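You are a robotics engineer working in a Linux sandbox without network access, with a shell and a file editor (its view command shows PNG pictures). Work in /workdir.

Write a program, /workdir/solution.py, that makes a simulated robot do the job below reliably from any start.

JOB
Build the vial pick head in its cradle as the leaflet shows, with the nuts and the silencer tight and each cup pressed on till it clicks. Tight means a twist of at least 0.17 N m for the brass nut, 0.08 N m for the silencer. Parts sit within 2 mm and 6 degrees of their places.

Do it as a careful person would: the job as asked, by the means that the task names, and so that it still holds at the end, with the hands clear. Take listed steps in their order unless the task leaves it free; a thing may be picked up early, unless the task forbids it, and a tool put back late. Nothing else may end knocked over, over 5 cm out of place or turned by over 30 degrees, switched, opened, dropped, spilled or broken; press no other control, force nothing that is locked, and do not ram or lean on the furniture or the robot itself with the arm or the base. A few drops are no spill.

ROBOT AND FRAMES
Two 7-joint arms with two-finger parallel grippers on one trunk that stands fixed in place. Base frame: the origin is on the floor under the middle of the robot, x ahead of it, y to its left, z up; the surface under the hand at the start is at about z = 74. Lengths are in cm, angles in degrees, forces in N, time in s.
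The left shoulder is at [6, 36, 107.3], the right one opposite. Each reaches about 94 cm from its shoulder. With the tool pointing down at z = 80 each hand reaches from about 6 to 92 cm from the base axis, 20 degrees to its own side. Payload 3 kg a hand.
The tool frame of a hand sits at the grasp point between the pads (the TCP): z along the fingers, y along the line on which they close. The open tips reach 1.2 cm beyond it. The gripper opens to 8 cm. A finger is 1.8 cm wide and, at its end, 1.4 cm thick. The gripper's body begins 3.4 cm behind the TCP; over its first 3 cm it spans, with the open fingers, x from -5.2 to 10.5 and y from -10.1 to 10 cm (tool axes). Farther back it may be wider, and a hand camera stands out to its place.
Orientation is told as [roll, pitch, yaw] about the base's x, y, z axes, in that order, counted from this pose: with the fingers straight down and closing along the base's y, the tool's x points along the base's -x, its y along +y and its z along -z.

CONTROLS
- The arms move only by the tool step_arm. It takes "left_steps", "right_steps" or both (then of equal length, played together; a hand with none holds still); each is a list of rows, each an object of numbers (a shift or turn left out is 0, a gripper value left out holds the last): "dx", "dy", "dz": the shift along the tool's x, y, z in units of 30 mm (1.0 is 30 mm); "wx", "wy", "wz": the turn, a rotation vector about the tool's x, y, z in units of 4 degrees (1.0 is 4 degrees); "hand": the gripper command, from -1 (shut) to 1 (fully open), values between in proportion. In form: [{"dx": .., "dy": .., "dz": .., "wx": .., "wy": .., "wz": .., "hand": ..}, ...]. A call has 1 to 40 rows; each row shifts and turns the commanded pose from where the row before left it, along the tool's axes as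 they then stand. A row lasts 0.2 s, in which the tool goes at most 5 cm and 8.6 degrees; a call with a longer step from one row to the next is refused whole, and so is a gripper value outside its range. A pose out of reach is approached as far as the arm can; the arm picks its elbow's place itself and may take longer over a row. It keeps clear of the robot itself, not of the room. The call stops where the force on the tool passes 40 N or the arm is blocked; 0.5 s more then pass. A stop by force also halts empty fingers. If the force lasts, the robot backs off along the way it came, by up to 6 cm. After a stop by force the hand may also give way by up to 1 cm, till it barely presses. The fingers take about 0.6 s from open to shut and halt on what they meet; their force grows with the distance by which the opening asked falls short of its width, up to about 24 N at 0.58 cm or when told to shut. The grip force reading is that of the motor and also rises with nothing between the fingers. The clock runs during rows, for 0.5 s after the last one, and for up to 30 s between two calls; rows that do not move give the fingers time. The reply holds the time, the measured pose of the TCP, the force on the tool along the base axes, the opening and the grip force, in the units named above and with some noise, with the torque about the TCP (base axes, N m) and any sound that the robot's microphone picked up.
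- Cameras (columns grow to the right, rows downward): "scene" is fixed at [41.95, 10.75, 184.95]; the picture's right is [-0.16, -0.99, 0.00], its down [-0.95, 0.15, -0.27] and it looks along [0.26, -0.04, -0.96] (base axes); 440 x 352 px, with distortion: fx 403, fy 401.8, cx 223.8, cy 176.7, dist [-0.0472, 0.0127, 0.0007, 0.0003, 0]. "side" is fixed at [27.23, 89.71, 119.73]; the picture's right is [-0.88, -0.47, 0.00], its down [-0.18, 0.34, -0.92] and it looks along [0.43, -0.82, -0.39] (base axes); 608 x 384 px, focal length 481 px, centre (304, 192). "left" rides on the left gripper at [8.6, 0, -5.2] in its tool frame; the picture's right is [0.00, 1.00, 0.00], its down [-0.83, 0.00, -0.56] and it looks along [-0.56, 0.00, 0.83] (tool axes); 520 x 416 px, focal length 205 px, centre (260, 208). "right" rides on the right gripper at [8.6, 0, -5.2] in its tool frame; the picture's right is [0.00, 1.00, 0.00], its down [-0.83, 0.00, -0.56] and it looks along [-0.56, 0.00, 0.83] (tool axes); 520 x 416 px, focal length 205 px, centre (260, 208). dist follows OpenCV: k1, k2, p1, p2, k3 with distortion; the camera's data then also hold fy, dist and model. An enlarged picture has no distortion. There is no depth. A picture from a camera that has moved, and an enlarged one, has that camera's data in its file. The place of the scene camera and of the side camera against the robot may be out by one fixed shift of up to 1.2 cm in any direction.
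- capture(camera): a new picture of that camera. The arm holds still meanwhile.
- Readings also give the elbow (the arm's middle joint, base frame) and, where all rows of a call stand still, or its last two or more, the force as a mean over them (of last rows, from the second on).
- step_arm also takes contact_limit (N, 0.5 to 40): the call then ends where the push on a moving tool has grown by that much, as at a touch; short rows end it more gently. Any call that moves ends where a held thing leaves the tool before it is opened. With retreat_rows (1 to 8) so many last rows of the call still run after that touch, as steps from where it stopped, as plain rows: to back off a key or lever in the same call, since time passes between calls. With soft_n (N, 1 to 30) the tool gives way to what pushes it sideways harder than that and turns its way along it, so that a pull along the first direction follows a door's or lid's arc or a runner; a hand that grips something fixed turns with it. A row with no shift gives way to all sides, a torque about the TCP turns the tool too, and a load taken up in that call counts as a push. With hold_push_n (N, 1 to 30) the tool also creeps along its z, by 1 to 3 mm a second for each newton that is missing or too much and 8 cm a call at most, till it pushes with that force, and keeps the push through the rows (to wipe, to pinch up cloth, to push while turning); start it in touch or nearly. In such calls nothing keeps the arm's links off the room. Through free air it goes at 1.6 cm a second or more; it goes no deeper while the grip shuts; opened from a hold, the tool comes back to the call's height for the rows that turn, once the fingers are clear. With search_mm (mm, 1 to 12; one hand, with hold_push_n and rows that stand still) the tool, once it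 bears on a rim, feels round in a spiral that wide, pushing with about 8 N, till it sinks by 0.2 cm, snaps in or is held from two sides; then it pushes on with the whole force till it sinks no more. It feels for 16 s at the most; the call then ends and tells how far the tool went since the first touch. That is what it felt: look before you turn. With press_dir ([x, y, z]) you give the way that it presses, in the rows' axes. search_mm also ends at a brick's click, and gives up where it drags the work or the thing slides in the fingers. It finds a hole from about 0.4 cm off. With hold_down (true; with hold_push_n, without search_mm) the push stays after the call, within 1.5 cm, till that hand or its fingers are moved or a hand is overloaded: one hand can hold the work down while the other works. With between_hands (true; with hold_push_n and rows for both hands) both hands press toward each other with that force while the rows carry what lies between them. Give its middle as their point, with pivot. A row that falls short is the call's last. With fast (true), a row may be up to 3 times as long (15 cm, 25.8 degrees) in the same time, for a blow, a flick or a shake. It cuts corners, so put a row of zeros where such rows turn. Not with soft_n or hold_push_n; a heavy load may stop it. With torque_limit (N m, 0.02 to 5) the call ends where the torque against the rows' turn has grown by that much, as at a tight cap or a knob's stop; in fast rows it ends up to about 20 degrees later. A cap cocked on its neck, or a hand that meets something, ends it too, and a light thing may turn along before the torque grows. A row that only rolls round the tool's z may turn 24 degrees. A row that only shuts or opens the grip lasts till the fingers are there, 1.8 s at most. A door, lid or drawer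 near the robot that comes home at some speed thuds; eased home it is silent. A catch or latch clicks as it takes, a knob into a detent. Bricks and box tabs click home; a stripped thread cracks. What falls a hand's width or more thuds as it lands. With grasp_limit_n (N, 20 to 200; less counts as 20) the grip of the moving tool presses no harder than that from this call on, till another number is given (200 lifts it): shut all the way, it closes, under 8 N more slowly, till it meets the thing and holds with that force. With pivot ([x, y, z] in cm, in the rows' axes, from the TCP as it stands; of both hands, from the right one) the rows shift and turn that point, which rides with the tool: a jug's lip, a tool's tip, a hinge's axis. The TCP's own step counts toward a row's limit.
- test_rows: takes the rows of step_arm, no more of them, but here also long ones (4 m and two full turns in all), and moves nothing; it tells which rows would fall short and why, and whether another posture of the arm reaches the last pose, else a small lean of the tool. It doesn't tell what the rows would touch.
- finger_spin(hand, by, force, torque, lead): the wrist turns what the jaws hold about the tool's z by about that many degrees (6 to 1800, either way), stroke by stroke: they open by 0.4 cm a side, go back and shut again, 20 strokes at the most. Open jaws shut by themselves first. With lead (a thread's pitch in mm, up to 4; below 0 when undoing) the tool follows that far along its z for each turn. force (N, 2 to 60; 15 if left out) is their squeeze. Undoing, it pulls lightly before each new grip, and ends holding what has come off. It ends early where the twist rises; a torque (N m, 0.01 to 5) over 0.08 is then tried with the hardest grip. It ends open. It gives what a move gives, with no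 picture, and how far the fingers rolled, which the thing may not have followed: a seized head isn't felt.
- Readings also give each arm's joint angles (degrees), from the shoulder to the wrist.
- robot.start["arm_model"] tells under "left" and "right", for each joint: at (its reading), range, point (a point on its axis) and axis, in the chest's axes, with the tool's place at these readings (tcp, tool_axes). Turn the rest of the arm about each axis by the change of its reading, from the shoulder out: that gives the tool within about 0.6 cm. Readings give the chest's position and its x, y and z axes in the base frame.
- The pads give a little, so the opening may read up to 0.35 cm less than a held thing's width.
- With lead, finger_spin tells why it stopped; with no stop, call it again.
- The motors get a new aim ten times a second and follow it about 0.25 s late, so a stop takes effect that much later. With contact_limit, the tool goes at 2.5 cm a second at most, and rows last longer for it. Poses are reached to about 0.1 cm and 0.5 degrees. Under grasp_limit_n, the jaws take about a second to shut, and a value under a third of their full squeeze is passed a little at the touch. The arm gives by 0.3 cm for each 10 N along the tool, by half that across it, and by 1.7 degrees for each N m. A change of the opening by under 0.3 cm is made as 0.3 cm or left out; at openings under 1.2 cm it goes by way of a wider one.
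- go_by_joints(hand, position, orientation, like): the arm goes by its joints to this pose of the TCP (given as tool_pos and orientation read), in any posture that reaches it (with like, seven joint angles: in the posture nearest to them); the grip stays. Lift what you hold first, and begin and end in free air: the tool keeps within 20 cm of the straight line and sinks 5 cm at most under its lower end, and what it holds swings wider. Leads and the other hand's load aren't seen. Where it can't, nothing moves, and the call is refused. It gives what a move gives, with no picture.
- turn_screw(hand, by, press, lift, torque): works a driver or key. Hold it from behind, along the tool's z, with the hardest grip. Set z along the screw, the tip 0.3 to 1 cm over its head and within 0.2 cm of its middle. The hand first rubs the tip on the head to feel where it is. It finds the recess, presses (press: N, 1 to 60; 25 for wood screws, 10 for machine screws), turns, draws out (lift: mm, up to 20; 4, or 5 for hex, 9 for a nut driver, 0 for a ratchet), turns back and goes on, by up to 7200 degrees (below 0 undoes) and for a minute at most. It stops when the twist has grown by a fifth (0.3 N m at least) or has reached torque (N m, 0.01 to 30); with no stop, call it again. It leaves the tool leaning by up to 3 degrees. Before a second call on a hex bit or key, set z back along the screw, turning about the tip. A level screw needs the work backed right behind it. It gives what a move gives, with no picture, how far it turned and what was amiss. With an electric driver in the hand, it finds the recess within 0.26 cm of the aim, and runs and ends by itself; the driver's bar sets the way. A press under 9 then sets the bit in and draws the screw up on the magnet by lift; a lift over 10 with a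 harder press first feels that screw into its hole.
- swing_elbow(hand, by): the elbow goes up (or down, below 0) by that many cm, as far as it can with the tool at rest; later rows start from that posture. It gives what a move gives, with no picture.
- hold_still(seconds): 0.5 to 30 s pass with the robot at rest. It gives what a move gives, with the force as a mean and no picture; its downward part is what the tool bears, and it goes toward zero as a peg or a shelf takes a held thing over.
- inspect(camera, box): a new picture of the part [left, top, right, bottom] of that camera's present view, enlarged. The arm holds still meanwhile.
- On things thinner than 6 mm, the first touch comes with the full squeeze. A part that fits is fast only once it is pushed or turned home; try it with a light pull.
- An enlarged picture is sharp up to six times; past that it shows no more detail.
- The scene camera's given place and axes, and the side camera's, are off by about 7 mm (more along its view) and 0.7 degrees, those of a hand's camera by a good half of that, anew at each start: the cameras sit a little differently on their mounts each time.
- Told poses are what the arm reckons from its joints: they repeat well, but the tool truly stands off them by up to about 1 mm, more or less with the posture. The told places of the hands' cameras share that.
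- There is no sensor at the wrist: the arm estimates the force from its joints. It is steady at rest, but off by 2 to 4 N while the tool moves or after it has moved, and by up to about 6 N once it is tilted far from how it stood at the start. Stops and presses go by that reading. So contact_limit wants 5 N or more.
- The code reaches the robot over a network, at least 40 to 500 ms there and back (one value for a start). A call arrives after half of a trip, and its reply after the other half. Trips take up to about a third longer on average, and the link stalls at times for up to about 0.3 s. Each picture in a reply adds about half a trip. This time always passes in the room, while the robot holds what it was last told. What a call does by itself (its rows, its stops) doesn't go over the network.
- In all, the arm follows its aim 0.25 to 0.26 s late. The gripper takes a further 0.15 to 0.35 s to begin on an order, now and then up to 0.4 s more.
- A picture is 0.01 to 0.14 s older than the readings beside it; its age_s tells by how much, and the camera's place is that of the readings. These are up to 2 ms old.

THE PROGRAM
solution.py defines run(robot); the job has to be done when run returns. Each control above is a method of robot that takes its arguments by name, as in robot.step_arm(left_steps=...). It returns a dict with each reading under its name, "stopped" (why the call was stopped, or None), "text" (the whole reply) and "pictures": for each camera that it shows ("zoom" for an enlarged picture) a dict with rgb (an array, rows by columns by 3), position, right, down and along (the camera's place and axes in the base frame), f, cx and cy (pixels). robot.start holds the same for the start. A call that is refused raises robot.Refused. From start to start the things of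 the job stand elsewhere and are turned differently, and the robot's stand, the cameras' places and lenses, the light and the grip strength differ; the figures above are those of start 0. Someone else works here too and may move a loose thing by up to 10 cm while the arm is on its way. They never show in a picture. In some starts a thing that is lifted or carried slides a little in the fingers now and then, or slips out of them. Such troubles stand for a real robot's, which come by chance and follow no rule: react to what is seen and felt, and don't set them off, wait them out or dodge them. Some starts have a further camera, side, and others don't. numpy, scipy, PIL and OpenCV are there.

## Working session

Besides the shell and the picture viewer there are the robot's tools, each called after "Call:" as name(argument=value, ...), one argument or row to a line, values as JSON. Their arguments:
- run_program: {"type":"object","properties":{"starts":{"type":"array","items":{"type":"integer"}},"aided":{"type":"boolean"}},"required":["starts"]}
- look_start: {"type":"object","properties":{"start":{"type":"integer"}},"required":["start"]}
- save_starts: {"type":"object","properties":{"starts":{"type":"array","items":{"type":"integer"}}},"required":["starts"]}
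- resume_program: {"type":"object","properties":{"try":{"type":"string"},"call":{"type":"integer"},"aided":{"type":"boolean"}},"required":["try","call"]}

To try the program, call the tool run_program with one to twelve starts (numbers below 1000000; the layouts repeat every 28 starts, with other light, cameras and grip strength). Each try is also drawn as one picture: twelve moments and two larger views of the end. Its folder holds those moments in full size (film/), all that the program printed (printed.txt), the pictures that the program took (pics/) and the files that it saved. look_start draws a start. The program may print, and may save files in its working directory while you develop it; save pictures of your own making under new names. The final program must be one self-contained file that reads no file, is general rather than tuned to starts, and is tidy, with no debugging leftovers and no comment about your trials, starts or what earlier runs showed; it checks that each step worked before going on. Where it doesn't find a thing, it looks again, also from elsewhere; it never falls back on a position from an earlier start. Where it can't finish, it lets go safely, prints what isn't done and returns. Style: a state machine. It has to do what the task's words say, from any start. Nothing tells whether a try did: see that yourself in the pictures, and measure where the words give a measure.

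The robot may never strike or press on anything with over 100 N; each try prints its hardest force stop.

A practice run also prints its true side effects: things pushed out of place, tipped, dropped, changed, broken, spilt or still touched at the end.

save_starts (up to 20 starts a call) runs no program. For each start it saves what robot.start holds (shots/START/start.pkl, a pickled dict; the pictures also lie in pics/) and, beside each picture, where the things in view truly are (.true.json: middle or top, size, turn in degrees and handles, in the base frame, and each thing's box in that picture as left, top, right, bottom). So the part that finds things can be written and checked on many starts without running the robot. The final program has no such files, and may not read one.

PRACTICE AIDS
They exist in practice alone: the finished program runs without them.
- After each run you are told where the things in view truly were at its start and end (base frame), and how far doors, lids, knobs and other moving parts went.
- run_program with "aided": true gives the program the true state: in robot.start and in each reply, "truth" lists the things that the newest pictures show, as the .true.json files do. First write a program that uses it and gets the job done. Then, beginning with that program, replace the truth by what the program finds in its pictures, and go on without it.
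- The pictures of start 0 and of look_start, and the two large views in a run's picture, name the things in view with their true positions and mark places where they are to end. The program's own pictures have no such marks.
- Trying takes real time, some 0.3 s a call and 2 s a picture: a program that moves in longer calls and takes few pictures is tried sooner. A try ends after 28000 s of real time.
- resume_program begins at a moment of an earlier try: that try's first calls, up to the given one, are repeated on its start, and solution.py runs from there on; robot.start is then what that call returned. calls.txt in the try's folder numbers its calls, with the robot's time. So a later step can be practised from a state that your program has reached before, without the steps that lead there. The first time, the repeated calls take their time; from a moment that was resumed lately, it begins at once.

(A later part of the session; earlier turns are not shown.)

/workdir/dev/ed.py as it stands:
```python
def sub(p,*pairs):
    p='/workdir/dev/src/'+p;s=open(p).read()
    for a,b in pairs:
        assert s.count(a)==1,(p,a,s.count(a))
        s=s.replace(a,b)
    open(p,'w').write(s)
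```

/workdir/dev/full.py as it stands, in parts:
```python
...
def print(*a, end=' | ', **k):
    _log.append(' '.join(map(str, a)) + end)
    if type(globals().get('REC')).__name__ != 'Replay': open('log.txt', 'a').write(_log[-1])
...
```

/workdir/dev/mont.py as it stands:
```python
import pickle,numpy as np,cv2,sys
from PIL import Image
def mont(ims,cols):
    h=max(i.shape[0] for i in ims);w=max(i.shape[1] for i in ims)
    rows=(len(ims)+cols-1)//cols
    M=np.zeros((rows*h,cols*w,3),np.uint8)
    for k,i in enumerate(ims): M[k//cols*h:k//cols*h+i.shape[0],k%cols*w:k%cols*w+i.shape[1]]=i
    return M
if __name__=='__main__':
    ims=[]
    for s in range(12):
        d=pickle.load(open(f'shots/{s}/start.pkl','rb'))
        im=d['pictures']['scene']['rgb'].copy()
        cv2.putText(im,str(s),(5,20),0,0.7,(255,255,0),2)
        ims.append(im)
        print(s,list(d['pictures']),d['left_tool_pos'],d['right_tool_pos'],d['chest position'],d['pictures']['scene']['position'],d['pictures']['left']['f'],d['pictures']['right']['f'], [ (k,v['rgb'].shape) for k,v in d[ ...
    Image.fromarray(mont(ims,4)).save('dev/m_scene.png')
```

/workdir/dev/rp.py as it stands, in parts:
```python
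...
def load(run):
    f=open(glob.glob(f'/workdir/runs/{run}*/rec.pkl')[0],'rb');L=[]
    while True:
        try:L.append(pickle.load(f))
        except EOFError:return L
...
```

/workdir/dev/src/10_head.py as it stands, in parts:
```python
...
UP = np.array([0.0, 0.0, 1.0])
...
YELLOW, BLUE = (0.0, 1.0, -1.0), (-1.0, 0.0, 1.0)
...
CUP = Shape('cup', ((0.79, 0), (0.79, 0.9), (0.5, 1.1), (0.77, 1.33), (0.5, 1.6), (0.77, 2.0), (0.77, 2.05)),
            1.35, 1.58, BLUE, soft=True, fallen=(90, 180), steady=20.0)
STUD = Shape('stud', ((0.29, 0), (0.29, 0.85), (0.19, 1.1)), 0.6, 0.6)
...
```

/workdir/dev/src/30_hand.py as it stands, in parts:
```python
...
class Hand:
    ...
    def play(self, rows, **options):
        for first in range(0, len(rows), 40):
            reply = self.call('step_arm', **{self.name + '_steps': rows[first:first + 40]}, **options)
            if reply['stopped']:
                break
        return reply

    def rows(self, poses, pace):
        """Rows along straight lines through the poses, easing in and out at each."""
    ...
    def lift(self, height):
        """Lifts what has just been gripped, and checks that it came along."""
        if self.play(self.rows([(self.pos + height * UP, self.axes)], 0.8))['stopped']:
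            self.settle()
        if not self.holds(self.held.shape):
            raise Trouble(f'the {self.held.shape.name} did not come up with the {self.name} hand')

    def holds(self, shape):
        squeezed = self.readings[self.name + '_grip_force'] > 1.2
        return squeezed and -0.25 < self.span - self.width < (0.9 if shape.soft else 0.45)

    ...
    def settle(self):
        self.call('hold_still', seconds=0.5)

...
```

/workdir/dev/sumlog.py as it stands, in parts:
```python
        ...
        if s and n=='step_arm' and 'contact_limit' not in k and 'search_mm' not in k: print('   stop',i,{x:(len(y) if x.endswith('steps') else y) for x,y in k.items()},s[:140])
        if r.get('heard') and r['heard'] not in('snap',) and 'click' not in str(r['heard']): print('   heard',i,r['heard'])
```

```bash
cd /workdir/dev; python3 - <<'E'
from ed import sub
sub('10_head.py',("            1.35, 1.58, BLUE","            1.55, 1.58, BLUE"))
E
./cl 028_start11 126-135 230; ./cl 028_start11 254-262 230; python3 - <<'E'
from rp import *
import glob,re
for d in sorted(glob.glob('/workdir/runs/0*/rec.pkl')):
    run=d.split('/')[-2]
    L=load(run)
    for i,(n,k,r) in enumerate(L):
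        if isinstance(r,dict) and 'left the tool' in (r.get('stopped') or ''):
            h='left' if 'left_steps' in k else 'right'
            print(run,i,L[i-1][2].get(h+'_tool_pos'),r[h+'_tool_pos'],L[i-1][2].get(h+'_gripper_width'),r[h+'_gripper_width'],r['stopped'][:30])
E
grep -o 'hold \[[^]]*\] [0-9.]* [0-9.]*' ../runs/028_start11/log.txt | tr '\n' ';'; grep -o 'plate \[[^|]*' ../runs/028_start*/log.txt
```

```text
126 inspect {}
127 187s {R: 15, cl: 9} [75.64, -24.57, 75.33] [0.0, -0.2, 10.0] F [0.6, -0.4, 1.4] w 2.81 0.1 
128 188s {R: 1, 'grasp_limit_n': 20} [75.64, -24.59, 75.33] [0.0, -0.2, 10.0] F [0.0, -1.1, 3.3] w 1.12 15.9 
129 189s {R: 1} [75.59, -24.57, 76.03] [0.0, -0.1, 10.0] F [1.5, -1.6, -1.0] w 1.35 1.0 
131 192s {R: 5} [75.6, -24.58, 79.02] [0.0, -0.1, 10.0] F [0.3, 0.3, -0.8] w 1.12 15.9 
132 197s {R: 20} [59.14, 9.53, 77.87] [0.1, -0.2, 9.9] F [1.3, -0.5, 1.0] w 1.12 17.1 
133 capture {}
134 inspect {}
135 198s {R: 1} [59.01, 9.52, 76.04] [0.0, -0.2, 9.9] F [0.9, -0.1, 1.0] w 1.12 17.6 
254 inspect {}
255 412s {L: 1} [76.86, 38.06, 77.94] [0.2, 0.2, -51.9] F [-1.9, 1.9, 1.2] w 4.63 0.1 
256 414s {L: 8, cl: 9} [76.71, 38.1, 75.26] [0.2, 0.2, -52.0] F [-0.3, 0.7, 1.1] w 4.63 0.0 
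257 416s {L: 1, 'grasp_limit_n': 200} [76.68, 38.13, 75.28] [0.1, -0.2, -52.0] F [-1.6, 2.3, 1.9] w 3.38 25.7 
258 417s {L: 4} [76.66, 38.12, 76.26] [0.1, -0.1, -52.0] F [-1.5, 2.2, -2.5] w 0.0 20.8 stopped in row 4 (left hand): the held thing left the tool;  
261 421s {L: 1, 'grasp_limit_n': 200} [76.66, 38.12, 76.25] [0.1, -0.1, -52.0] F [-1.7, 2.2, -2.4] w 1.2 0.1 
262 422s {L: 5} [76.67, 38.1, 79.26] [0.1, -0.1, -52.0] F [-0.9, 2.1, -2.5] w 1.2 0.1 
015_start0 78 [69.13, -36.01, 76.19] [67.85, -26.5, 79.14] 1.83 0.0 stopped in row 10 (right hand)
017_start0 110 [60.37, -10.56, 75.34] [60.37, -10.55, 75.88] 1.4 1.05 stopped in row 1 (left hand): 
019_start0 90 [70.46, -28.06, 75.35] [70.47, -28.06, 75.72] 1.33 1.05 stopped in row 1 (right hand):
019_start0 116 [76.42, -22.55, 75.3] [76.42, -22.56, 75.33] 2.73 1.36 stopped in row 1 (right hand):
019_start0 117 [76.42, -22.56, 75.33] [76.42, -22.56, 76.16] 1.36 1.36 stopped in row 1 (right hand):
019_start0 404 [67.87, 6.47, 75.23] [67.94, 6.42, 75.62] 2.73 1.29 stopped in row 1 (left hand): 
019_start0 424 [67.77, 0.44, 75.33] [67.76, 0.44, 75.94] 1.29 1.36 stopped in row 1 (left hand): 
019_start0 483 [60.32, -10.53, 75.23] [60.33, -10.53, 75.24] 2.81 1.09 stopped in row 1 (left hand): 
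019_start7 103 [68.4, -24.22, 75.44] [68.42, -24.22, 75.82] 1.41 1.39 stopped in row 1 (right hand):
019_start7 417 [65.06, 12.51, 75.49] [65.05, 12.55, 75.44] 2.83 1.26 stopped in row 1 (left hand): 
023_start8 89 [69.1, -26.34, 75.31] [69.07, -26.32, 75.35] 2.81 1.03 stopped in row 1 (right hand):
023_start8 143 [80.65, -13.71, 75.33] [80.66, -13.71, 75.34] 2.81 1.03 stopped in row 1 (right hand):
023_start8 554 [65.07, 12.57, 75.3] [65.07, 12.57, 75.32] 2.81 1.03 stopped in row 1 (left hand): 
023_start8 574 [60.57, 14.19, 75.29] [60.57, 14.18, 75.29] 2.81 1.03 stopped in row 1 (left hand): 
023_start8 595 [59.1, 9.74, 75.29] [59.11, 9.71, 75.43] 1.13 1.03 stopped in row 1 (left hand): 
024_start8 5 [69.17, -26.29, 75.36] [69.18, -26.29, 75.36] 2.83 1.03 stopped in row 1 (right hand):
024_start8 8 [69.11, -26.48, 75.35] [69.11, -26.46, 75.34] 2.83 1.03 stopped in row 1 (right hand):
024_start8 11 [69.11, -26.45, 75.38] [69.12, -26.45, 75.38] 2.83 1.03 stopped in row 1 (right hand):
024_start8 14 [69.06, -26.4, 75.41] [69.06, -26.41, 75.36] 2.83 1.03 stopped in row 1 (right hand):
024_start8 17 [69.11, -26.46, 75.37] [69.12, -26.46, 75.37] 2.83 1.27 stopped in row 1 (right hand):
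024_start8 20 [69.12, -26.45, 75.37] [69.12, -26.45, 75.35] 2.78 1.3 stopped in row 1 (right hand):
024_start8 24 [69.13, -26.34, 75.38] [69.13, -26.34, 75.34] 1.81 1.03 stopped in row 1 (right hand):
024_start8 40 [69.1, -26.51, 75.36] [69.1, -26.5, 75.36] 1.81 1.03 stopped in row 1 (right hand):
024_start8 44 [69.15, -26.42, 75.38] [69.16, -26.41, 75.39] 1.73 1.03 stopped in row 1 (right hand):
024_start8 50 [69.06, -26.45, 75.29] [69.07, -26.45, 75.31] 2.78 1.05 stopped in row 1 (right hand):
024_start8 53 [69.14, -26.39, 75.34] [69.14, -26.39, 75.38] 2.75 1.03 stopped in row 1 (right hand):
024_start8 56 [69.13, -26.37, 75.37] [69.13, -26.38, 75.36] 2.81 1.32 stopped in row 1 (right hand):
024_start8 62 [69.12, -26.37, 75.41] [69.09, -26.37, 75.31] 2.81 1.32 stopped in row 1 (right hand):
024_start8 70 [69.19, -26.49, 75.37] [69.19, -26.48, 75.37] 1.78 1.05 stopped in row 1 (right hand):
024_start8 74 [69.15, -26.37, 75.31] [69.08, -26.46, 75.29] 1.73 1.03 stopped in row 1 (right hand):
024_start8 82 [69.13, -26.52, 75.23] [69.14, -26.55, 75.24] 1.73 1.03 stopped in row 1 (right hand):
024_start8 86 [69.11, -26.4, 75.36] [69.11, -26.39, 75.36] 1.73 1.22 stopped in row 1 (right hand):
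025_start8 245 [69.17, -26.39, 75.35] [69.17, -26.38, 75.36] 2.78 1.32 stopped in row 1 (right hand):
025_start8 248 [69.13, -26.46, 75.38] [69.13, -26.44, 75.35] 2.81 1.03 stopped in row 1 (right hand):
025_start8 251 [69.13, -26.44, 75.35] [69.13, -26.44, 75.36] 2.81 1.32 stopped in row 1 (right hand):
025_start8 254 [69.07, -26.34, 75.36] [69.08, -26.35, 75.37] 2.81 1.27 stopped in row 1 (right hand):
025_start8 257 [69.12, -26.45, 75.37] [69.11, -26.46, 75.33] 2.78 1.03 stopped in row 1 (right hand):
025_start8 266 [69.16, -26.48, 75.39] [69.14, -26.47, 75.35] 2.83 1.35 stopped in row 1 (right hand):
025_start8 272 [69.07, -26.3, 75.37] [69.08, -26.32, 75.38] 2.78 1.32 stopped in row 1 (right hand):
025_start8 278 [69.12, -26.41, 75.26] [69.12, -26.41, 75.28] 2.81 1.05 stopped in row 1 (right hand):
028_start11 258 [76.68, 38.13, 75.28] [76.66, 38.12, 76.26] 3.38 0.0 stopped in row 4 (left hand): 
hold [0.01 0.   0.19] 0.2 1.0;hold [-0.   -0.   -0.04] 0.4 0.99;hold [-0.02  0.   -0.06] 0.4 1.0;hold [-0.02 -0.   -0.11] 0.2 0.83;hold [-0.   -0.   -0.01] 0.1 0.99;hold [-0.02 -0.01 -0.15] 0.4 0.99;hold [-0.01  0.   -0.07] 0.0 0.95;hold [-0.01  0.01 -0.01] 0.1 0.62;hold [-0.01 -0.02  0.05] 0.2 0.85;hold [ 0.01 -0.03 -0.  ] 0.2 0.85;hold [ 0.   -0.03 -0.  ] 0.5 0.87;hold [ 0.02 -0.02  0.02] 0.2 0.85;hold [ 0.   -0.02  0.  ] 0.3 0.86;hold [-0.   -0.02 -0.01] 0.1 0.99;hold [ 0.   -0.02  0.  ] 0.4 0.98;hold [-0.04 -0.01 -0.  ] 0.4 0.95;hold [ 0.01  0.01 -0.04] 0.2 0.97;hold [-0.03 -0.02  0.04] 0.2 0.99;hold [-0.01 -0.02  0.22] 0.3 0.9;hold [-0.03 -0.03  0.01] 0.4 0.76;hold [-0.03 -0.02  0.04] 0.2 0.88;hold [-0.03 -0.02  0.03] 0.5 0.78;hold [-0.02 -0.02  0.02] 0.0 0.97;hold [-0.02 -0.02  0.01] 0.4 0.88;hold [-0.01 -0.02 -0.  ] 0.1 0.81;hold [ 0.   -0.02  0.04] 0.1 0.76;hold [-0.01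 -0.02  0.01] 0.3 0.8;../runs/028_start11/log.txt:plate [ 0.02 -0.02  0.  ] [ 0.   -1.    0.01] 1.0 
../runs/028_start2/log.txt:plate [-0.02 -0.   -0.01] [ 0.01 -1.   -0.  ] 0.99 
../runs/028_start6/log.txt:plate [-0.01 -0.   -0.01] [-0. -1.  0.] 0.99 
../runs/028_start9/log.txt:plate [ 0.01  0.01 -0.01] [-0.   -1.    0.01] 0.99 
```

```bash
cd /workdir/dev; python3 - <<'E'
from ed import sub
sub('30_hand.py',("""        if self.play(self.rows([(self.pos + height * UP, self.axes)], 0.8))['stopped']:
            self.settle()
""","""        self.play(self.rows([(self.pos + height * UP, self.axes)], 0.8))
        if not self.holds(self.held.shape):
            self.settle()
"""))
s=open('sumlog.py').read()
s=s.replace("        if r.get('heard')","        if 'leant' in r.get('text',''): print('   LEANT',i,re.findall('.*leant.*',r['text']))\n        if r.get('heard')")
s+='''    for h,sg in(('left',1),('right',-1)):
        R=[r for n,k,r in L if isinstance(r,dict) and h+'_elbow' in r]
        print('  ',h,'elbow out',max(r[h+'_elbow'][1]*sg for r in R),'J3',max(abs(r[h+'_joint angles'][2]) for r in R),end='')
    print('  by joints',sum(n=='go_by_joints' for n,k,r in L))
'''
open('sumlog.py','w').write(s)
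E
cd ..; dev/build.sh dev/rec.py dev/full.py; rm -rf /tmp/src_v6; cp -r dev/src /tmp/src_v6
```

```text
2036 solution.py
```

Call:
run_program(
  starts=[3,5,10,1,12,13],
  aided=true,
)

```text
start 3: the program ran to its end; ended at 1372 s after 530 calls; force stops 0; side effects: none; picture: runs/030_start3/film.png
truly, at the start (base frame, cm): red keeper plate middle [86.8, 43.2, 74.5], turned -89.0 degrees; cup stem middle [66.2, 43.2, 77.1], turned -69.0 degrees; yellow spacer middle [60.9, -3.6, 74.9], turned -69.0 degrees; cup stem middle [67.5, 39.6, 77.1], turned -69.0 degrees; yellow spacer middle [59.0, -18.5, 74.9], turned -99.0 degrees; cup stem middle [68.9, 36.1, 77.1], turned -69.0 degrees; yellow spacer middle [61.0, -10.5, 74.9], turned -127.0 degrees; cup stem middle [70.2, 32.5, 77.1], turned -69.0 degrees; yellow spacer middle [73.7, -13.6, 74.9], turned -91.0 degrees; cup stem middle [71.5, 29.0, 77.1], turned -69.0 degrees; yellow spacer middle [64.3, -34.9, 74.9], turned -58.0 degrees; silencer middle [64.8, 46.7, 77.1], turned -69.0 degrees; suction cup middle [66.9, -9.3, 75.0], turned -84.0 degrees; suction cup middle [71.9, -10.0, 75.0], turned -86.0 degrees; suction cup middle [75.3, -27.0, 75.0], turned -97.0 degrees; suction cup middle [64.2, -27.6, 75.0], turned -103.0 degrees
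truly, at the end (base frame, cm): red keeper plate middle [77.0, 12.0, 79.5], turned -90.0 degrees; cup stem middle [77.0, 17.0, 79.9], turned -122.0 degrees; yellow spacer middle [77.0, 12.0, 80.9], turned -98.0 degrees; cup stem middle [77.0, 14.4, 79.9], turned -129.0 degrees; yellow spacer middle [77.0, 17.0, 80.9], turned -128.0 degrees; cup stem middle [77.0, 12.0, 79.9], turned -129.0 degrees; yellow spacer middle [77.0, 14.4, 80.9], turned -157.0 degrees; cup stem middle [77.0, 9.5, 79.9], turned -130.0 degrees; yellow spacer middle [77.0, 9.5, 80.9], turned 160.0 degrees; cup stem middle [77.0, 7.0, 79.9], turned -127.0 degrees; yellow spacer middle [77.0, 7.0, 80.9], turned -87.0 degrees; silencer middle [77.0, -1.4, 80.0], turned -19.0 degrees; suction cup middle [77.0, 17.0, 82.8], turned -94.0 degrees; suction cup middle [77.0, 14.4, 82.8], turned -120.0 degrees; suction cup middle [77.0, 12.0, 82.8], turned -123.0 degrees; suction cup middle [77.0, 7.0, 82.8], turned -177.0 degrees
filled 19  [-5.6, 1.6, 22.1] snap | [527 1367s confirm] confirm cup -5.0 [-0.01 -0.01  0.03] 0.89 | [528 1367s finish] 19 of 19 parts are fitted. | calls 530 cpu 54 {'go_by_joints': (6, 16), 'step_arm': (335, 986), 'capture': (13, 19), 'hold_still': (63, 74), 'inspect': (105, 116), 'finger_spin': (8, 808)} |

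start 5: the program ran to its end; ended at 1364 s after 543 calls; force stops 0; side effects: none; picture: runs/030_start5/film.png
truly, at the start (base frame, cm): red keeper plate middle [89.8, 39.4, 74.5], turned -63.0 degrees; cup stem middle [67.4, 46.9, 77.1], turned -70.0 degrees; yellow spacer middle [66.5, 1.2, 74.9], turned -122.0 degrees; cup stem middle [68.7, 43.4, 77.1], turned -70.0 degrees; yellow spacer middle [75.1, -14.6, 74.9], turned -74.0 degrees; cup stem middle [70.0, 39.8, 77.1], turned -70.0 degrees; yellow spacer middle [74.4, -20.8, 74.9], turned -89.0 degrees; cup stem middle [71.3, 36.2, 77.1], turned -70.0 degrees; yellow spacer middle [60.5, -27.7, 74.9], turned -88.0 degrees; cup stem middle [72.6, 32.7, 77.1], turned -70.0 degrees; yellow spacer middle [56.8, -33.8, 74.9], turned -91.0 degrees; silencer middle [66.0, 50.5, 77.1], turned -70.0 degrees; suction cup middle [67.8, -4.4, 75.0], turned -72.0 degrees; suction cup middle [67.5, -14.8, 75.0], turned -97.0 degrees; suction cup middle [65.5, -9.1, 75.0], turned -52.0 degrees; suction cup middle [68.7, -27.2, 75.0], turned -111.0 degrees
truly, at the end (base frame, cm): red keeper plate middle [77.1, 11.9, 79.5], turned -90.0 degrees; cup stem middle [77.1, 17.0, 79.9], turned -121.0 degrees; yellow spacer middle [77.1, 11.9, 80.9], turned 178.0 degrees; cup stem middle [77.1, 14.5, 79.9], turned -130.0 degrees; yellow spacer middle [77.1, 16.9, 80.9], turned -104.0 degrees; cup stem middle [77.0, 11.9, 79.9], turned -130.0 degrees; yellow spacer middle [77.1, 14.4, 80.9], turned -99.0 degrees; cup stem middle [77.0, 9.4, 79.9], turned -129.0 degrees; yellow spacer middle [77.1, 7.0, 80.9], turned -168.0 degrees; cup stem middle [77.0, 7.0, 79.9], turned -128.0 degrees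; yellow spacer middle [77.1, 9.4, 80.9], turned -120.0 degrees; silencer middle [77.0, -1.4, 80.0], turned -11.0 degrees; suction cup middle [77.1, 14.5, 82.8], turned -142.0 degrees; suction cup middle [77.0, 11.9, 82.8], turned -129.0 degrees; suction cup middle [77.1, 17.0, 82.8], turned -60.0 degrees; suction cup middle [77.0, 7.0, 82.8], turned -123.0 degrees
filled 19  [-4.1, 1.2, 20.3] snap | [540 1358s confirm] confirm cup -5.0 [ 0.07 -0.    0.01] 0.98 | [541 1358s finish] 19 of 19 parts are fitted. | calls 543 cpu 56 {'go_by_joints': (6, 15), 'step_arm': (340, 987), 'capture': (15, 19), 'hold_still': (65, 74), 'inspect': (109, 118), 'finger_spin': (8, 806)} |

start 10: the program ran to its end; ended at 1309 s after 534 calls; force stops 0; side effects: none; picture: runs/030_start10/film.png
truly, at the start (base frame, cm): red keeper plate middle [89.8, 42.0, 74.5], turned -99.0 degrees; cup stem middle [70.0, 48.8, 77.1], turned -87.0 degrees; yellow spacer middle [59.1, -14.6, 74.9], turned -53.0 degrees; cup stem middle [70.2, 45.0, 77.1], turned -87.0 degrees; yellow spacer middle [56.7, -6.3, 74.9], turned -92.0 degrees; cup stem middle [70.4, 41.2, 77.1], turned -87.0 degrees; yellow spacer middle [58.2, -22.7, 74.9], turned -95.0 degrees; cup stem middle [70.6, 37.4, 77.1], turned -87.0 degrees; yellow spacer middle [77.4, -25.4, 74.9], turned -52.0 degrees; cup stem middle [70.8, 33.6, 77.1], turned -87.0 degrees; yellow spacer middle [66.4, -36.8, 74.9], turned -115.0 degrees; silencer middle [69.8, 52.6, 77.1], turned -87.0 degrees; suction cup middle [75.0, -17.1, 75.0], turned -120.0 degrees; suction cup middle [68.0, -3.0, 75.0], turned -112.0 degrees; suction cup middle [65.7, -16.2, 75.0], turned -75.0 degrees; suction cup middle [74.7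, -31.7, 75.0], turned -95.0 degrees
truly, at the end (base frame, cm): red keeper plate middle [77.0, 11.9, 79.5], turned -90.0 degrees; cup stem middle [77.0, 16.9, 79.9], turned -127.0 degrees; yellow spacer middle [77.0, 14.4, 80.9], turned -83.0 degrees; cup stem middle [77.0, 14.4, 79.9], turned -125.0 degrees; yellow spacer middle [77.0, 11.9, 80.9], turned -122.0 degrees; cup stem middle [77.0, 11.9, 79.9], turned -127.0 degrees; yellow spacer middle [77.0, 16.9, 80.9], turned -125.0 degrees; cup stem middle [77.0, 9.4, 79.9], turned -125.0 degrees; yellow spacer middle [77.0, 9.4, 80.9], turned -83.0 degrees; cup stem middle [77.0, 6.9, 79.9], turned -124.0 degrees; yellow spacer middle [77.0, 6.9, 80.9], turned -175.0 degrees; silencer middle [77.0, -1.5, 80.0], turned -38.0 degrees; suction cup middle [77.0, 11.9, 82.8], turned 166.0 degrees; suction cup middle [77.0, 14.4, 82.8], turned 176.0 degrees; suction cup middle [77.0, 6.9, 82.8], turned -147.0 degrees; suction cup middle [77.0, 9.4, 82.8], turned 171.0 degrees
filled 19 [-7.4, 3.1, 21.6] snap | [531 1304s confirm] confirm cup -5.0 [-0.01 -0.    0.  ] 0.95 | [532 1304s finish] 19 of 19 parts are fitted. | calls 534 cpu 51 {'go_by_joints': (8, 20), 'step_arm': (337, 1017), 'capture': (13, 17), 'hold_still': (63, 75), 'inspect': (105, 107), 'finger_spin': (8, 809)} |

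start 1: the program ran to its end; ended at 1309 s after 525 calls; force stops 0; side effects: none; picture: runs/030_start1/film.png
truly, at the start (base frame, cm): red keeper plate middle [85.2, 43.5, 74.5], turned -61.0 degrees; cup stem middle [67.8, 48.6, 77.1], turned -106.0 degrees; yellow spacer middle [61.5, 0.1, 74.9], turned -112.0 degrees; cup stem middle [66.8, 45.0, 77.1], turned -106.0 degrees; yellow spacer middle [74.8, -20.0, 74.9], turned -92.0 degrees; cup stem middle [65.7, 41.3, 77.1], turned -106.0 degrees; yellow spacer middle [61.8, -13.3, 74.9], turned -102.0 degrees; cup stem middle [64.7, 37.7, 77.1], turned -106.0 degrees; yellow spacer middle [59.0, -25.4, 74.9], turned -65.0 degrees; cup stem middle [63.6, 34.0, 77.1], turned -106.0 degrees; yellow spacer middle [64.9, -28.3, 74.9], turned -103.0 degrees; silencer middle [68.9, 52.3, 77.1], turned -106.0 degrees; suction cup middle [65.7, -13.5, 75.0], turned -96.0 degrees; suction cup middle [58.0, -16.5, 75.0], turned -69.0 degrees; suction cup middle [66.3, -17.9, 75.0], turned -65.0 degrees; suction cup middle [70.5, -28.2, 75.0], turned -100.0 degrees
truly, at the end (base frame, cm): red keeper plate middle [77.0, 11.9, 79.5], turned -90.0 degrees; cup stem middle [77.1, 16.9, 79.9], turned -127.0 degrees; yellow spacer middle [77.1, 14.4, 80.9], turned -142.0 degrees; cup stem middle [77.1, 14.4, 79.9], turned -126.0 degrees; yellow spacer middle [77.0, 11.9, 80.9], turned -131.0 degrees; cup stem middle [77.0, 11.9, 79.9], turned -125.0 degrees; yellow spacer middle [77.1, 16.9, 80.9], turned 178.0 degrees; cup stem middle [77.0, 9.4, 79.9], turned -127.0 degrees; yellow spacer middle [77.0, 9.4, 80.9], turned -95.0 degrees; cup stem middle [77.0, 6.9, 79.9], turned -126.0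 degrees; yellow spacer middle [77.0, 6.9, 80.9], turned 147.0 degrees; silencer middle [77.0, -1.5, 80.0], turned -58.0 degrees; suction cup middle [77.1, 14.4, 82.8], turned -123.0 degrees; suction cup middle [77.1, 16.9, 82.8], turned -100.0 degrees; suction cup middle [77.0, 6.9, 82.8], turned -144.0 degrees; suction cup middle [77.0, 11.9, 82.8], turned -123.0 degrees
filled 19  [-7.1, 0.8, 22.1] snap | [522 1304s confirm] confirm cup -5.0 [ 0.07 -0.    0.04] 0.92 | [523 1304s finish] 19 of 19 parts are fitted. | calls 525 cpu 51 {'go_by_joints': (6, 14), 'step_arm': (330, 941), 'capture': (13, 16), 'hold_still': (63, 70), 'inspect': (105, 102), 'finger_spin': (8, 832)} |

start 12: the program ran to its end; ended at 1480 s after 521 calls; force stops 0; side effects: none; picture: runs/030_start12/film.png
truly, at the start (base frame, cm): red keeper plate middle [77.3, 43.9, 74.5], turned -111.0 degrees; cup stem middle [65.7, 37.5, 77.1], turned -83.0 degrees; yellow spacer middle [62.1, -10.1, 74.9], turned -102.0 degrees; cup stem middle [66.1, 33.7, 77.1], turned -83.0 degrees; yellow spacer middle [73.8, -21.6, 74.9], turned -72.0 degrees; cup stem middle [66.6, 29.9, 77.1], turned -83.0 degrees; yellow spacer middle [57.0, -19.9, 74.9], turned -102.0 degrees; cup stem middle [67.0, 26.1, 77.1], turned -83.0 degrees; yellow spacer middle [59.2, -27.1, 74.9], turned -109.0 degrees; cup stem middle [67.5, 22.4, 77.1], turned -83.0 degrees; yellow spacer middle [65.8, -21.3, 74.9], turned -100.0 degrees; silencer middle [65.3, 41.2, 77.1], turned -83.0 degrees; suction cup middle [66.7, -3.2, 75.0], turned -64.0 degrees; suction cup middle [80.4, -21.8, 75.0], turned -64.0 degrees; suction cup middle [69.1, -15.4, 75.0], turned -70.0 degrees; suction cup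 middle [64.9, -17.4, 75.0], turned -103.0 degrees
truly, at the end (base frame, cm): red keeper plate middle [77.0, 11.9, 79.5], turned -90.0 degrees; cup stem middle [77.0, 16.9, 79.9], turned -124.0 degrees; yellow spacer middle [77.0, 14.4, 80.9], turned -131.0 degrees; cup stem middle [77.0, 14.4, 79.9], turned -131.0 degrees; yellow spacer middle [77.0, 11.9, 80.9], turned -92.0 degrees; cup stem middle [77.0, 11.9, 79.9], turned -130.0 degrees; yellow spacer middle [77.0, 16.9, 80.9], turned -152.0 degrees; cup stem middle [77.0, 9.4, 79.9], turned -131.0 degrees; yellow spacer middle [77.0, 9.5, 80.9], turned -169.0 degrees; cup stem middle [77.0, 6.9, 79.9], turned -132.0 degrees; yellow spacer middle [77.0, 6.9, 80.9], turned -150.0 degrees; silencer middle [77.0, -1.5, 80.0], turned -24.0 degrees; suction cup middle [77.0, 11.9, 82.8], turned -121.0 degrees; suction cup middle [77.0, 14.4, 82.8], turned -140.0 degrees; suction cup middle [77.0, 9.4, 82.8], turned -89.0 degrees; suction cup middle [77.0, 6.9, 82.8], turned 167.0 degrees
filled 19 [-5.6, 2.3, 22.2] snap | [518 1474s confirm] confirm cup -5.0 [-0.01 -0.01  0.07] 0.91 | [519 1474s finish] 19 of 19 parts are fitted. | calls 521 cpu 49 {'go_by_joints': (6, 16), 'step_arm': (325, 1023), 'capture': (13, 19), 'hold_still': (63, 80), 'inspect': (106, 129), 'finger_spin': (8, 862)} |

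start 13: the program ran to its end; ended at 430 s after 264 calls; force stops 0; side effects: none; picture: runs/030_start13/film.png
truly, at the start (base frame, cm): red keeper plate middle [77.5, 43.3, 74.5], turned -53.0 degrees; cup stem middle [64.7, 47.8, 77.1], turned -94.0 degrees; yellow spacer middle [68.1, -7.0, 74.9], turned -105.0 degrees; cup stem middle [64.4, 44.0, 77.1], turned -94.0 degrees; yellow spacer middle [59.9, -13.2, 74.9], turned -98.0 degrees; cup stem middle [64.2, 40.2, 77.1], turned -94.0 degrees; yellow spacer middle [73.1, -16.8, 74.9], turned -60.0 degrees; cup stem middle [63.9, 36.4, 77.1], turned -94.0 degrees; yellow spacer middle [76.4, -30.6, 74.9], turned -66.0 degrees; cup stem middle [63.7, 32.6, 77.1], turned -94.0 degrees; yellow spacer middle [57.6, -21.5, 74.9], turned -101.0 degrees; silencer middle [64.9, 51.6, 77.1], turned -94.0 degrees; suction cup middle [67.6, -1.5, 75.0], turned -105.0 degrees; suction cup middle [57.3, -4.6, 75.0], turned -92.0 degrees; suction cup middle [64.4, -22.3, 75.0], turned -120.0 degrees; suction cup middle [78.0, -17.3, 75.0], turned -122.0 degrees
truly, at the end (base frame, cm): red keeper plate middle [77.5, 43.3, 74.5], turned -53.0 degrees; cup stem middle [64.7, 47.8, 77.1], turned -94.0 degrees; yellow spacer middle [68.1, -7.0, 74.9], turned -105.0 degrees; cup stem middle [64.4, 44.0, 77.1], turned -94.0 degrees; yellow spacer middle [59.9, -13.2, 74.9], turned -98.0 degrees; cup stem middle [64.2, 40.2, 77.1], turned -94.0 degrees; yellow spacer middle [64.9, 3.5, 74.9], turned -100.0 degrees; cup stem middle [63.9, 36.4, 77.1], turned -94.0 degrees; yellow spacer middle [59.0, 9.6, 74.9], turned -66.0 degrees; cup stem middle [63.2, 4.6, 74.8], turned -47.0 degrees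; yellow spacer middle [57.6, -21.5, 74.9], turned -101.0 degrees; silencer middle [64.9, 51.6, 77.1], turned -94.0 degrees; suction cup middle [67.6, -1.5, 75.0], turned -105.0 degrees; suction cup middle [57.3, -4.6, 75.0], turned -92.0 degrees; suction cup middle [68.0, 8.0, 75.0], turned -119.0 degrees; suction cup middle [59.0, 5.0, 75.0], turned -80.0 degrees
filled 0  note: the left arm was stopped: stopped in row 1 (left hand): the held thing left the tool; the commanded pose is now the measured one | 0 of 19 parts are fitted. | calls 264 cpu 34 {'go_by_joints': (4, 8), 'step_arm': (140, 383), 'capture': (17, 24), 'hold_still': (44, 57), 'inspect': (59, 66)} |
```

```bash
cd /workdir; python3 dev/sumlog.py 030
```

```text
== 030_start1
   [213 334s insert] hold [ 0.    0.01 -0.01] 0.2 0.88 | mouth [0.02 0.04 0.  ] | short 1.19 | short 0.03 | 
   pick {'spacer': 1.0, 'cup': 1.0, 'nut': 0.91, 'stem': 0.8, 'silencer': 0.96}   confirm {'stem': 0.85, 'keeper': 0.81, 'nut': 0.73, 'silencer': 1.0, 'spacer': 0.73, 'cup': 0.92}  hold 0.73
   left elbow out 47.41 J3 37.6   right elbow out 43.7 J3 26.5  by joints 8
== 030_start10
   [170 269s insert] hold [ 0.   -0.01  0.  ] 0.2 0.92 | mouth [-0.01 -0.01  0.  ] | short 1.21 | short 0.05 | 
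   [217 357s insert] hold [ 0.02 -0.01 -0.  ] 0.3 0.87 | mouth [-0.02  0.02  0.  ] | short 1.18 | short 0.02 | 
   [288 645s fetch] pick nut 0 0.0 | fetch: a nut is not where it was seen | 
   [291 649s recover] 
   [381 1052s insert] hold [-0.04 -0.01  0.04] 0.3 0.97 | mouth [-0.03 -0.08  0.  ] | short 1.59 | short -0.01 | 
   pick {'spacer': 1.0, 'cup': 1.0, 'nut': 0.0, 'stem': 0.75, 'silencer': 0.98}   confirm {'stem': 0.86, 'keeper': 0.87, 'nut': 0.75, 'silencer': 0.99, 'spacer': 0.68, 'cup': 0.9}  hold 0.8
   left elbow out 47.41 J3 37.6   right elbow out 43.7 J3 26.5  by joints 8
== 030_start12
   [211 397s insert] hold [ 0.    0.03 -0.  ] 0.1 0.87 | mouth [ 0.02 -0.07  0.  ] | short 1.18 | short 0.03 | 
   [354 1148s insert] hold [-0.04  0.03  0.01] 0.2 0.98 | mouth None | short -0.0 | 
   [368 1178s insert] hold [-0.03  0.03  0.01] 0.3 0.96 | mouth None | short 0.01 | 
   [397 1235s insert] hold [-0.02  0.02  0.  ] 0.2 0.89 | mouth None | short -0.0 | 
   [411 1265s insert] hold [-0.01  0.03  0.03] 0.0 0.78 | mouth None | short 1.59 | short -0.01 | 
   [427 1305s insert] hold [-0.02  0.02 -0.01] 0.8 0.94 | mouth None | short 0.11 | 
   [506 1450s insert] hold [0.01 0.02 0.03] 0.4 0.76 | mouth None | short 0.09 | 
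   pick {'spacer': 0.92, 'cup': 1.0, 'nut': 0.94, 'stem': 0.78, 'silencer': 1.0}   confirm {'stem': 0.87, 'keeper': 0.85, 'nut': 0.67, 'silencer': 1.0, 'spacer': 0.7, 'cup': 0.91}  hold 0.71
   left elbow out 43.62 J3 35.6   right elbow out 42.91 J3 24.3  by joints 6
== 030_start13
   [170 276s insert] hold [0.03 0.02 0.15] 0.4 0.18 | insert: the stem is not seen in the left hand | 
   [173 283s recover] 
   [175 287s insert] hold [-0.19  0.37  0.55] 5.9 0.31 | insert: the stem is not seen in the left hand | 
   [178 290s recover] 
   [180 293s relay] hold [ 0.08 -0.11  0.5 ] 2.8 0.43 | relay: the left arm fell short of its aim | 
   [185 299s recover] 
   [188 303s insert] hold [ 0.05 -0.13  0.86] 1.7 0.4 | insert: the stem is not seen in the left hand | 
   [191 309s recover] 
   [193 312s relay] hold [ 0.11 -0.08  0.79] 1.2 0.44 | relay: the left arm fell short of its aim | 
   [198 318s recover] 
   [201 322s insert] hold [ 0.12  0.46 -0.06] 7.4 0.29 | insert: the stem is not seen in the left hand | 
   [204 328s recover] 
   [206 331s relay] hold [-0.11 -0.03  1.06] 2.8 0.42 | relay: the left arm fell short of its aim | 
   [211 337s recover] 
   [214 341s insert] hold [ 0.15 -0.16  0.09] 2.9 0.25 | insert: the stem is not seen in the left hand | 
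   [217 347s recover] 
   [219 350s relay] hold [0.01 0.03 0.04] 0.2 0.26 | relay: the left arm fell short of its aim | 
   [224 357s recover] 
   [227 361s insert] hold [ 0.03 -0.01  0.11] 0.1 0.2 | insert: the stem is not seen in the left hand | 
   [230 367s recover] 
   [232 371s relay] hold [ 0.09 -0.01 -0.79] 2.4 0.38 | relay: the left arm fell short of its aim | 
   [237 378s recover] 
   [240 381s insert] hold [-0.01  0.04  0.83] 2.3 0.35 | insert: the stem is not seen in the left hand | 
   [243 388s recover] 
   [245 391s relay] hold [ 0.13 -0.14 -0.36] 2.8 0.5 | relay: the left arm fell short of its aim | 
   [250 400s finish] hold [ 0.36 -0.5  -0.98] 8.9 0.45 | not done: 5 x stem | not done: 1 x keeper plate | not done: 2 x nut | not done: 1 x silencer | not done: 5 x spacer | not done: 5 x cup | note: the left arm was stopped: stopped in row 1 (left hand): the held thing left the tool; the commanded pose is now the measured one | 0
   pick {'cup': 1.0, 'nut': 0.9, 'spacer': 1.0, 'stem': 0.79}   confirm {}  hold 0.18
   stop 257 {'left_steps': 1} stopped in row 1 (left hand): the held thing left the tool; the commanded pose is now the measured one
   left elbow out 43.59 J3 39.0   right elbow out 42.02 J3 22.0  by joints 4
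== 030_start3
   [423 1185s insert] hold [-0.03  0.02  0.02] 0.4 0.88 | mouth [ 0.05 -0.05  0.  ] | short 1.59 | short -0.01 | 
   pick {'spacer': 1.0, 'cup': 1.0, 'nut': 0.59, 'stem': 0.73, 'silencer': 0.99}   confirm {'stem': 0.87, 'keeper': 0.84, 'nut': 0.7, 'silencer': 1.0, 'spacer': 0.73, 'cup': 0.89}  hold 0.4
   left elbow out 42.92 J3 35.7   right elbow out 43.62 J3 41.5  by joints 6
== 030_start5
   [71 96s gather] pick spacer 0 0.0 | gather: a spacer is not where it was seen | 
   [74 105s recover] 
   [204 338s insert] hold [0.   0.01 0.  ] 0.2 0.92 | mouth [0.01 0.02 0.  ] | short 1.22 | short 0.01 | 
   pick {'spacer': 0.0, 'cup': 1.0, 'nut': 0.94, 'stem': 0.76, 'silencer': 1.0}   confirm {'stem': 0.85, 'keeper': 0.88, 'nut': 0.76, 'silencer': 0.99, 'spacer': 0.72, 'cup': 0.96}  hold 0.76
   left elbow out 43.7 J3 35.7   right elbow out 43.61 J3 26.3  by joints 6
```

```bash
cd /workdir/dev; ./cl 030_start13 163-188 220; ./cl 030_start13 250-264 200; python3 rp.py 030_start13 -n 164-200,250-264 -c 4 -s 0.75
```

```text
163 262s {R: 6} [60.6, 14.03, 94.03] [0.1, 0.3, 29.9] F [2.5, 2.0, -1.7] w 3.37 0.1 
164 266s go_by_ {'hand': 'right', 'position': [39.995599999999996, -39.9924, 101.3], 'orientation': [0, 0, 25], 'like': [6.4, -26.3, 5.7, 143.2, 2.9, 62.9, 10.3]} [39.94, -40.03, 101.3] [0.1, -0.1, 24.9] F [1.7, 1.0, -0.
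165 268s {L: 10} [63.68, 32.64, 82.55] [0.1, 0.1, -49.7] F [-0.7, 0.1, 0.1] w 2.4 0.0 
167 inspect {}
168 273s {L: 14, cl: 9} [63.79, 32.62, 78.18] [0.2, 0.0, -49.7] F [0.1, 1.4, 0.5] w 2.4 0.1 
169 275s {L: 1, 'grasp_limit_n': 200} [63.78, 32.61, 78.17] [0.2, 0.0, -50.2] F [0.4, 1.7, 0.3] w 1.1 44.4 
170 276s {L: 5} [63.74, 32.61, 80.11] [0.2, 0.0, -50.2] F [-0.2, 1.4, -1.6] w 1.05 43.5 
171 282s {L: 25} [77.15, 7.02, 83.88] [-0.1, -0.4, -89.5] F [-0.8, 0.9, -1.6] w 1.05 43.8 
173 inspect {}
175 287s {L: 5} [77.17, 7.01, 86.93] [-0.1, -0.4, -89.5] F [-0.3, 1.2, -1.5] w 1.05 44.3 
176 288s {L: 6} [77.08, 6.91, 83.78] [0.0, 0.4, -90.3] F [-0.2, 1.1, 0.3] w 1.05 44.2 
178 inspect {}
180 293s {L: 5} [77.08, 6.9, 86.84] [-0.1, 0.4, -90.3] F [-0.5, 1.8, -0.9] w 1.05 43.7 
181 297s {L: 16} [60.49, 0.36, 80.34] [0.1, -0.1, -90.2] F [-0.3, 0.1, -0.4] w 1.05 44.4 
182 capture {}
183 inspect {}
184 298s {L: 1} [60.66, 0.33, 79.44] [0.3, -0.4, -90.2] F [-2.0, 0.9, 17.3] w 1.05 43.8 
185 299s {L: 1} [60.7, 0.31, 79.1] [0.4, -0.4, -90.6] F [-2.6, -0.2, 28.2] w 1.09 43.4 
187 302s {L: 5} [60.45, 0.54, 80.45] [-0.2, 0.3, -90.6] F [0.6, 0.3, 0.6] w 1.07 44.0 
188 303s {L: 1} [60.69, 0.3, 82.09] [0.2, -0.2, -90.6] F [0.5, 0.5, -0.9] w 1.07 44.3 
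250 400s {L: 1} [60.63, 0.39, 79.14] [-0.1, 0.2, 149.6] F [-2.1, 1.2, 24.0] w 1.05 43.6 
252 403s {L: 5} [60.42, 0.65, 80.82] [0.0, -0.4, 149.6] F [-0.8, 0.5, -0.2] w 1.05 44.1 
253 403s {L: 1} [60.55, 0.41, 82.06] [-0.3, 0.0, 149.6] F [-0.1, 1.0, -0.8] w 1.05 44.7 
254 412s {L: 40} [60.61, 0.35, 80.49] [-0.2, 0.1, 69.7] F [-0.5, 1.1, 0.2] w 0.03 0.0 
255 capture {}
256 inspect {}
257 414s {L: 1} [60.58, 0.38, 80.25] [-0.2, 0.0, 69.7] F [-0.6, 1.3, -0.5] w 0.0 34.2 stopped in row 1 (left hand): the held thing left the tool;  
258 420s {L: 27} [63.87, 32.58, 80.77] [0.1, -0.1, -49.8] F [-1.9, 0.2, 0.1] w 0.0 33.7 
259 421s {L: 1} [63.75, 32.71, 78.95] [0.1, -0.1, -49.8] F [-1.0, 0.8, 1.3] w 0.0 34.1 
260 423s {L: 6, cl: 6} [63.76, 32.59, 77.73] [0.0, -0.1, -49.8] F [-1.1, 0.2, -0.4] w 0.0 34.0 
261 424s {L: 1, 'grasp_limit_n': 200} [63.75, 32.55, 77.75] [0.3, 0.1, -49.8] F [-1.2, 0.4, -0.5] w 2.4 0.0 
262 426s {L: 5} [63.72, 32.53, 81.2] [0.3, 0.1, -49.8] F [0.5, 0.6, -1.0] w 2.4 0.0 
263 427s {L: 6} [63.71, 32.58, 94.12] [0.3, 0.1, -49.7] F [-0.3, -0.5, 0.2] w 2.4 0.1 
264 430s go_by_ {'hand': 'left', 'position': [40.0244, 40.0076, 101.3], 'orientation': [0, 0, -25], 'like': [14.9, 5.1, 4.9, 115.9, -0.5, 59.0, 20.0]} [40.01, 40.03, 101.35] [-0.3, 0.0, -25.1] F [-0.5
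[167, 173, 178, 182, 183, 191, 195, 196, 255, 256]
```

View /workdir/dev/m.png

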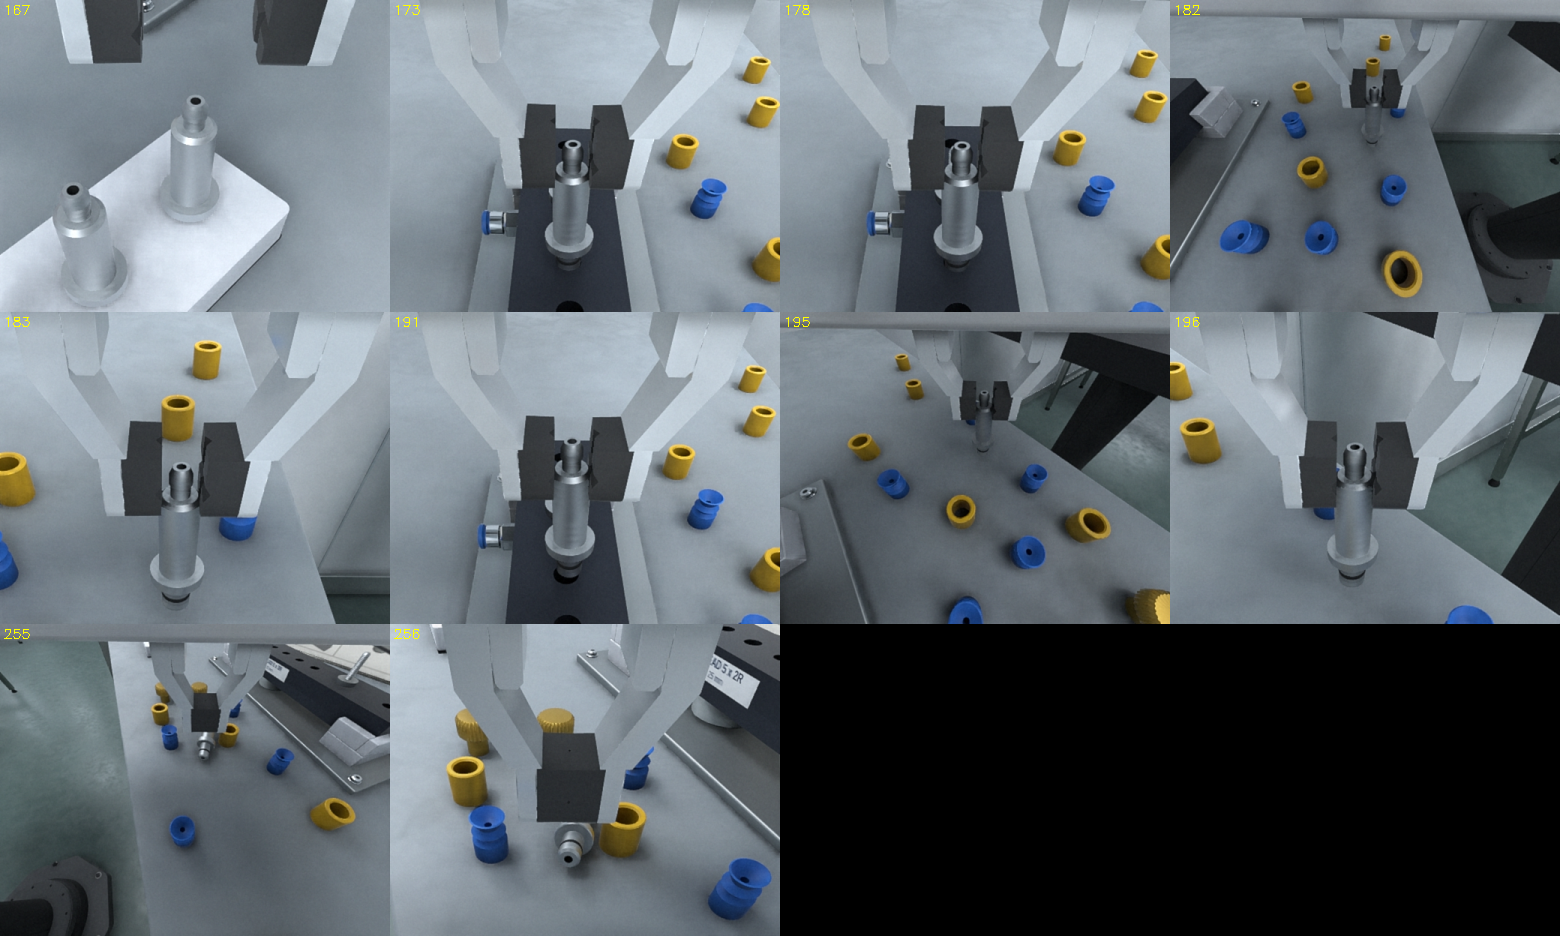

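```bash
cd /workdir/dev; grep -o '\[[0-9]* [0-9]*s gather\] pick nut[^\n]*' ../runs/030_start3/log.txt | cut -c1-260; n=$(grep -o '\[[0-9]* [0-9]*s gather\] pick nut 0 0.59' ../runs/030_start3/log.txt | tr -d '[' | cut -d' ' -f1); ./cl 030_start3 $n-$((n+18)) 200; python3 rp.py 030_start3 -n $n-$((n+16)) -c 3 -s 1
```

```text
[149 246s gather] pick nut 0 0.97 | [155 258s relay] hold [-0.01  0.01  0.06] 0.1 0.99 | [162 271s survey] 
[162 271s gather] pick nut 0 0.59 | [169 289s relay] hold [-0.   -0.   -0.01] 0.3 0.4 | [176 302s survey] 
162 271s {R: 5} [60.54, 14.0, 79.28] [-0.1, 0.0, 19.8] F [1.4, 0.1, -2.3] w 3.38 0.0 
163 280s {R: 40} [84.64, -6.24, 84.08] [-14.6, 34.9, -160.2] F [2.9, 3.2, -0.4] w 3.38 0.0 
164 282s {R: 4} [84.6, -6.12, 79.61] [-14.6, 34.9, -160.2] F [2.4, 1.6, -1.9] w 3.38 0.2 
166 inspect {}
167 287s {R: 15, cl: 9} [86.43, -4.17, 76.11] [-14.6, 34.9, -160.2] F [3.2, 3.1, -0.8] w 3.38 0.1 
168 288s {R: 1, 'grasp_limit_n': 200} [86.46, -4.21, 76.16] [-14.2, 35.0, -160.0] F [2.8, 2.9, -0.1] w 2.14 25.3 
169 289s {R: 1} [86.36, -4.15, 76.89] [-14.2, 34.9, -160.0] F [3.3, 2.8, -0.5] w 2.02 24.7 
170 296s {R: 28} [57.63, 5.0, 78.81] [-0.2, 36.1, -155.8] F [2.6, 1.2, -1.5] w 2.02 25.0 
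171 capture {}
172 inspect {}
173 297s {R: 1} [57.55, 5.0, 76.85] [0.4, 35.5, -154.9] F [2.8, 0.5, -1.5] w 2.02 24.8 
174 299s {R: 6, cl: 6} [57.53, 5.1, 76.52] [0.2, 35.6, -155.1] F [2.9, 1.9, -1.4] w 2.02 24.7 stopped in row 5 (right hand): the force on the tool changed 
175 300s {R: 1, 'grasp_limit_n': 200} [57.53, 5.1, 76.52] [0.2, 35.6, -155.0] F [3.1, 2.2, -2.0] w 3.43 0.0 
176 302s {R: 5} [55.74, 4.21, 79.36] [0.2, 35.6, -155.1] F [2.1, 1.9, -2.0] w 3.43 0.1 
177 304s {R: 6} [55.67, 4.17, 94.03] [0.1, 35.5, -155.1] F [2.0, 2.1, -2.0] w 3.43 0.0 
178 308s go_by_ {'hand': 'right', 'position': [40.01, -40.0, 101.3], 'orientation': [0, 0, 25], 'like': [16.5, -10.3, 5.3, 133.6, 1.3, 56.6, 21.2]} [39.97, -40.0, 101.28] [0.0, 0.0, 25.1] F [1.6, 0.0,
179 311s {L: 12} [71.54, 28.98, 82.62] [0.1, 0.2, -29.9] F [-1.2, -0.2, 0.6] w 2.35 0.0 
[166, 171, 172]
```

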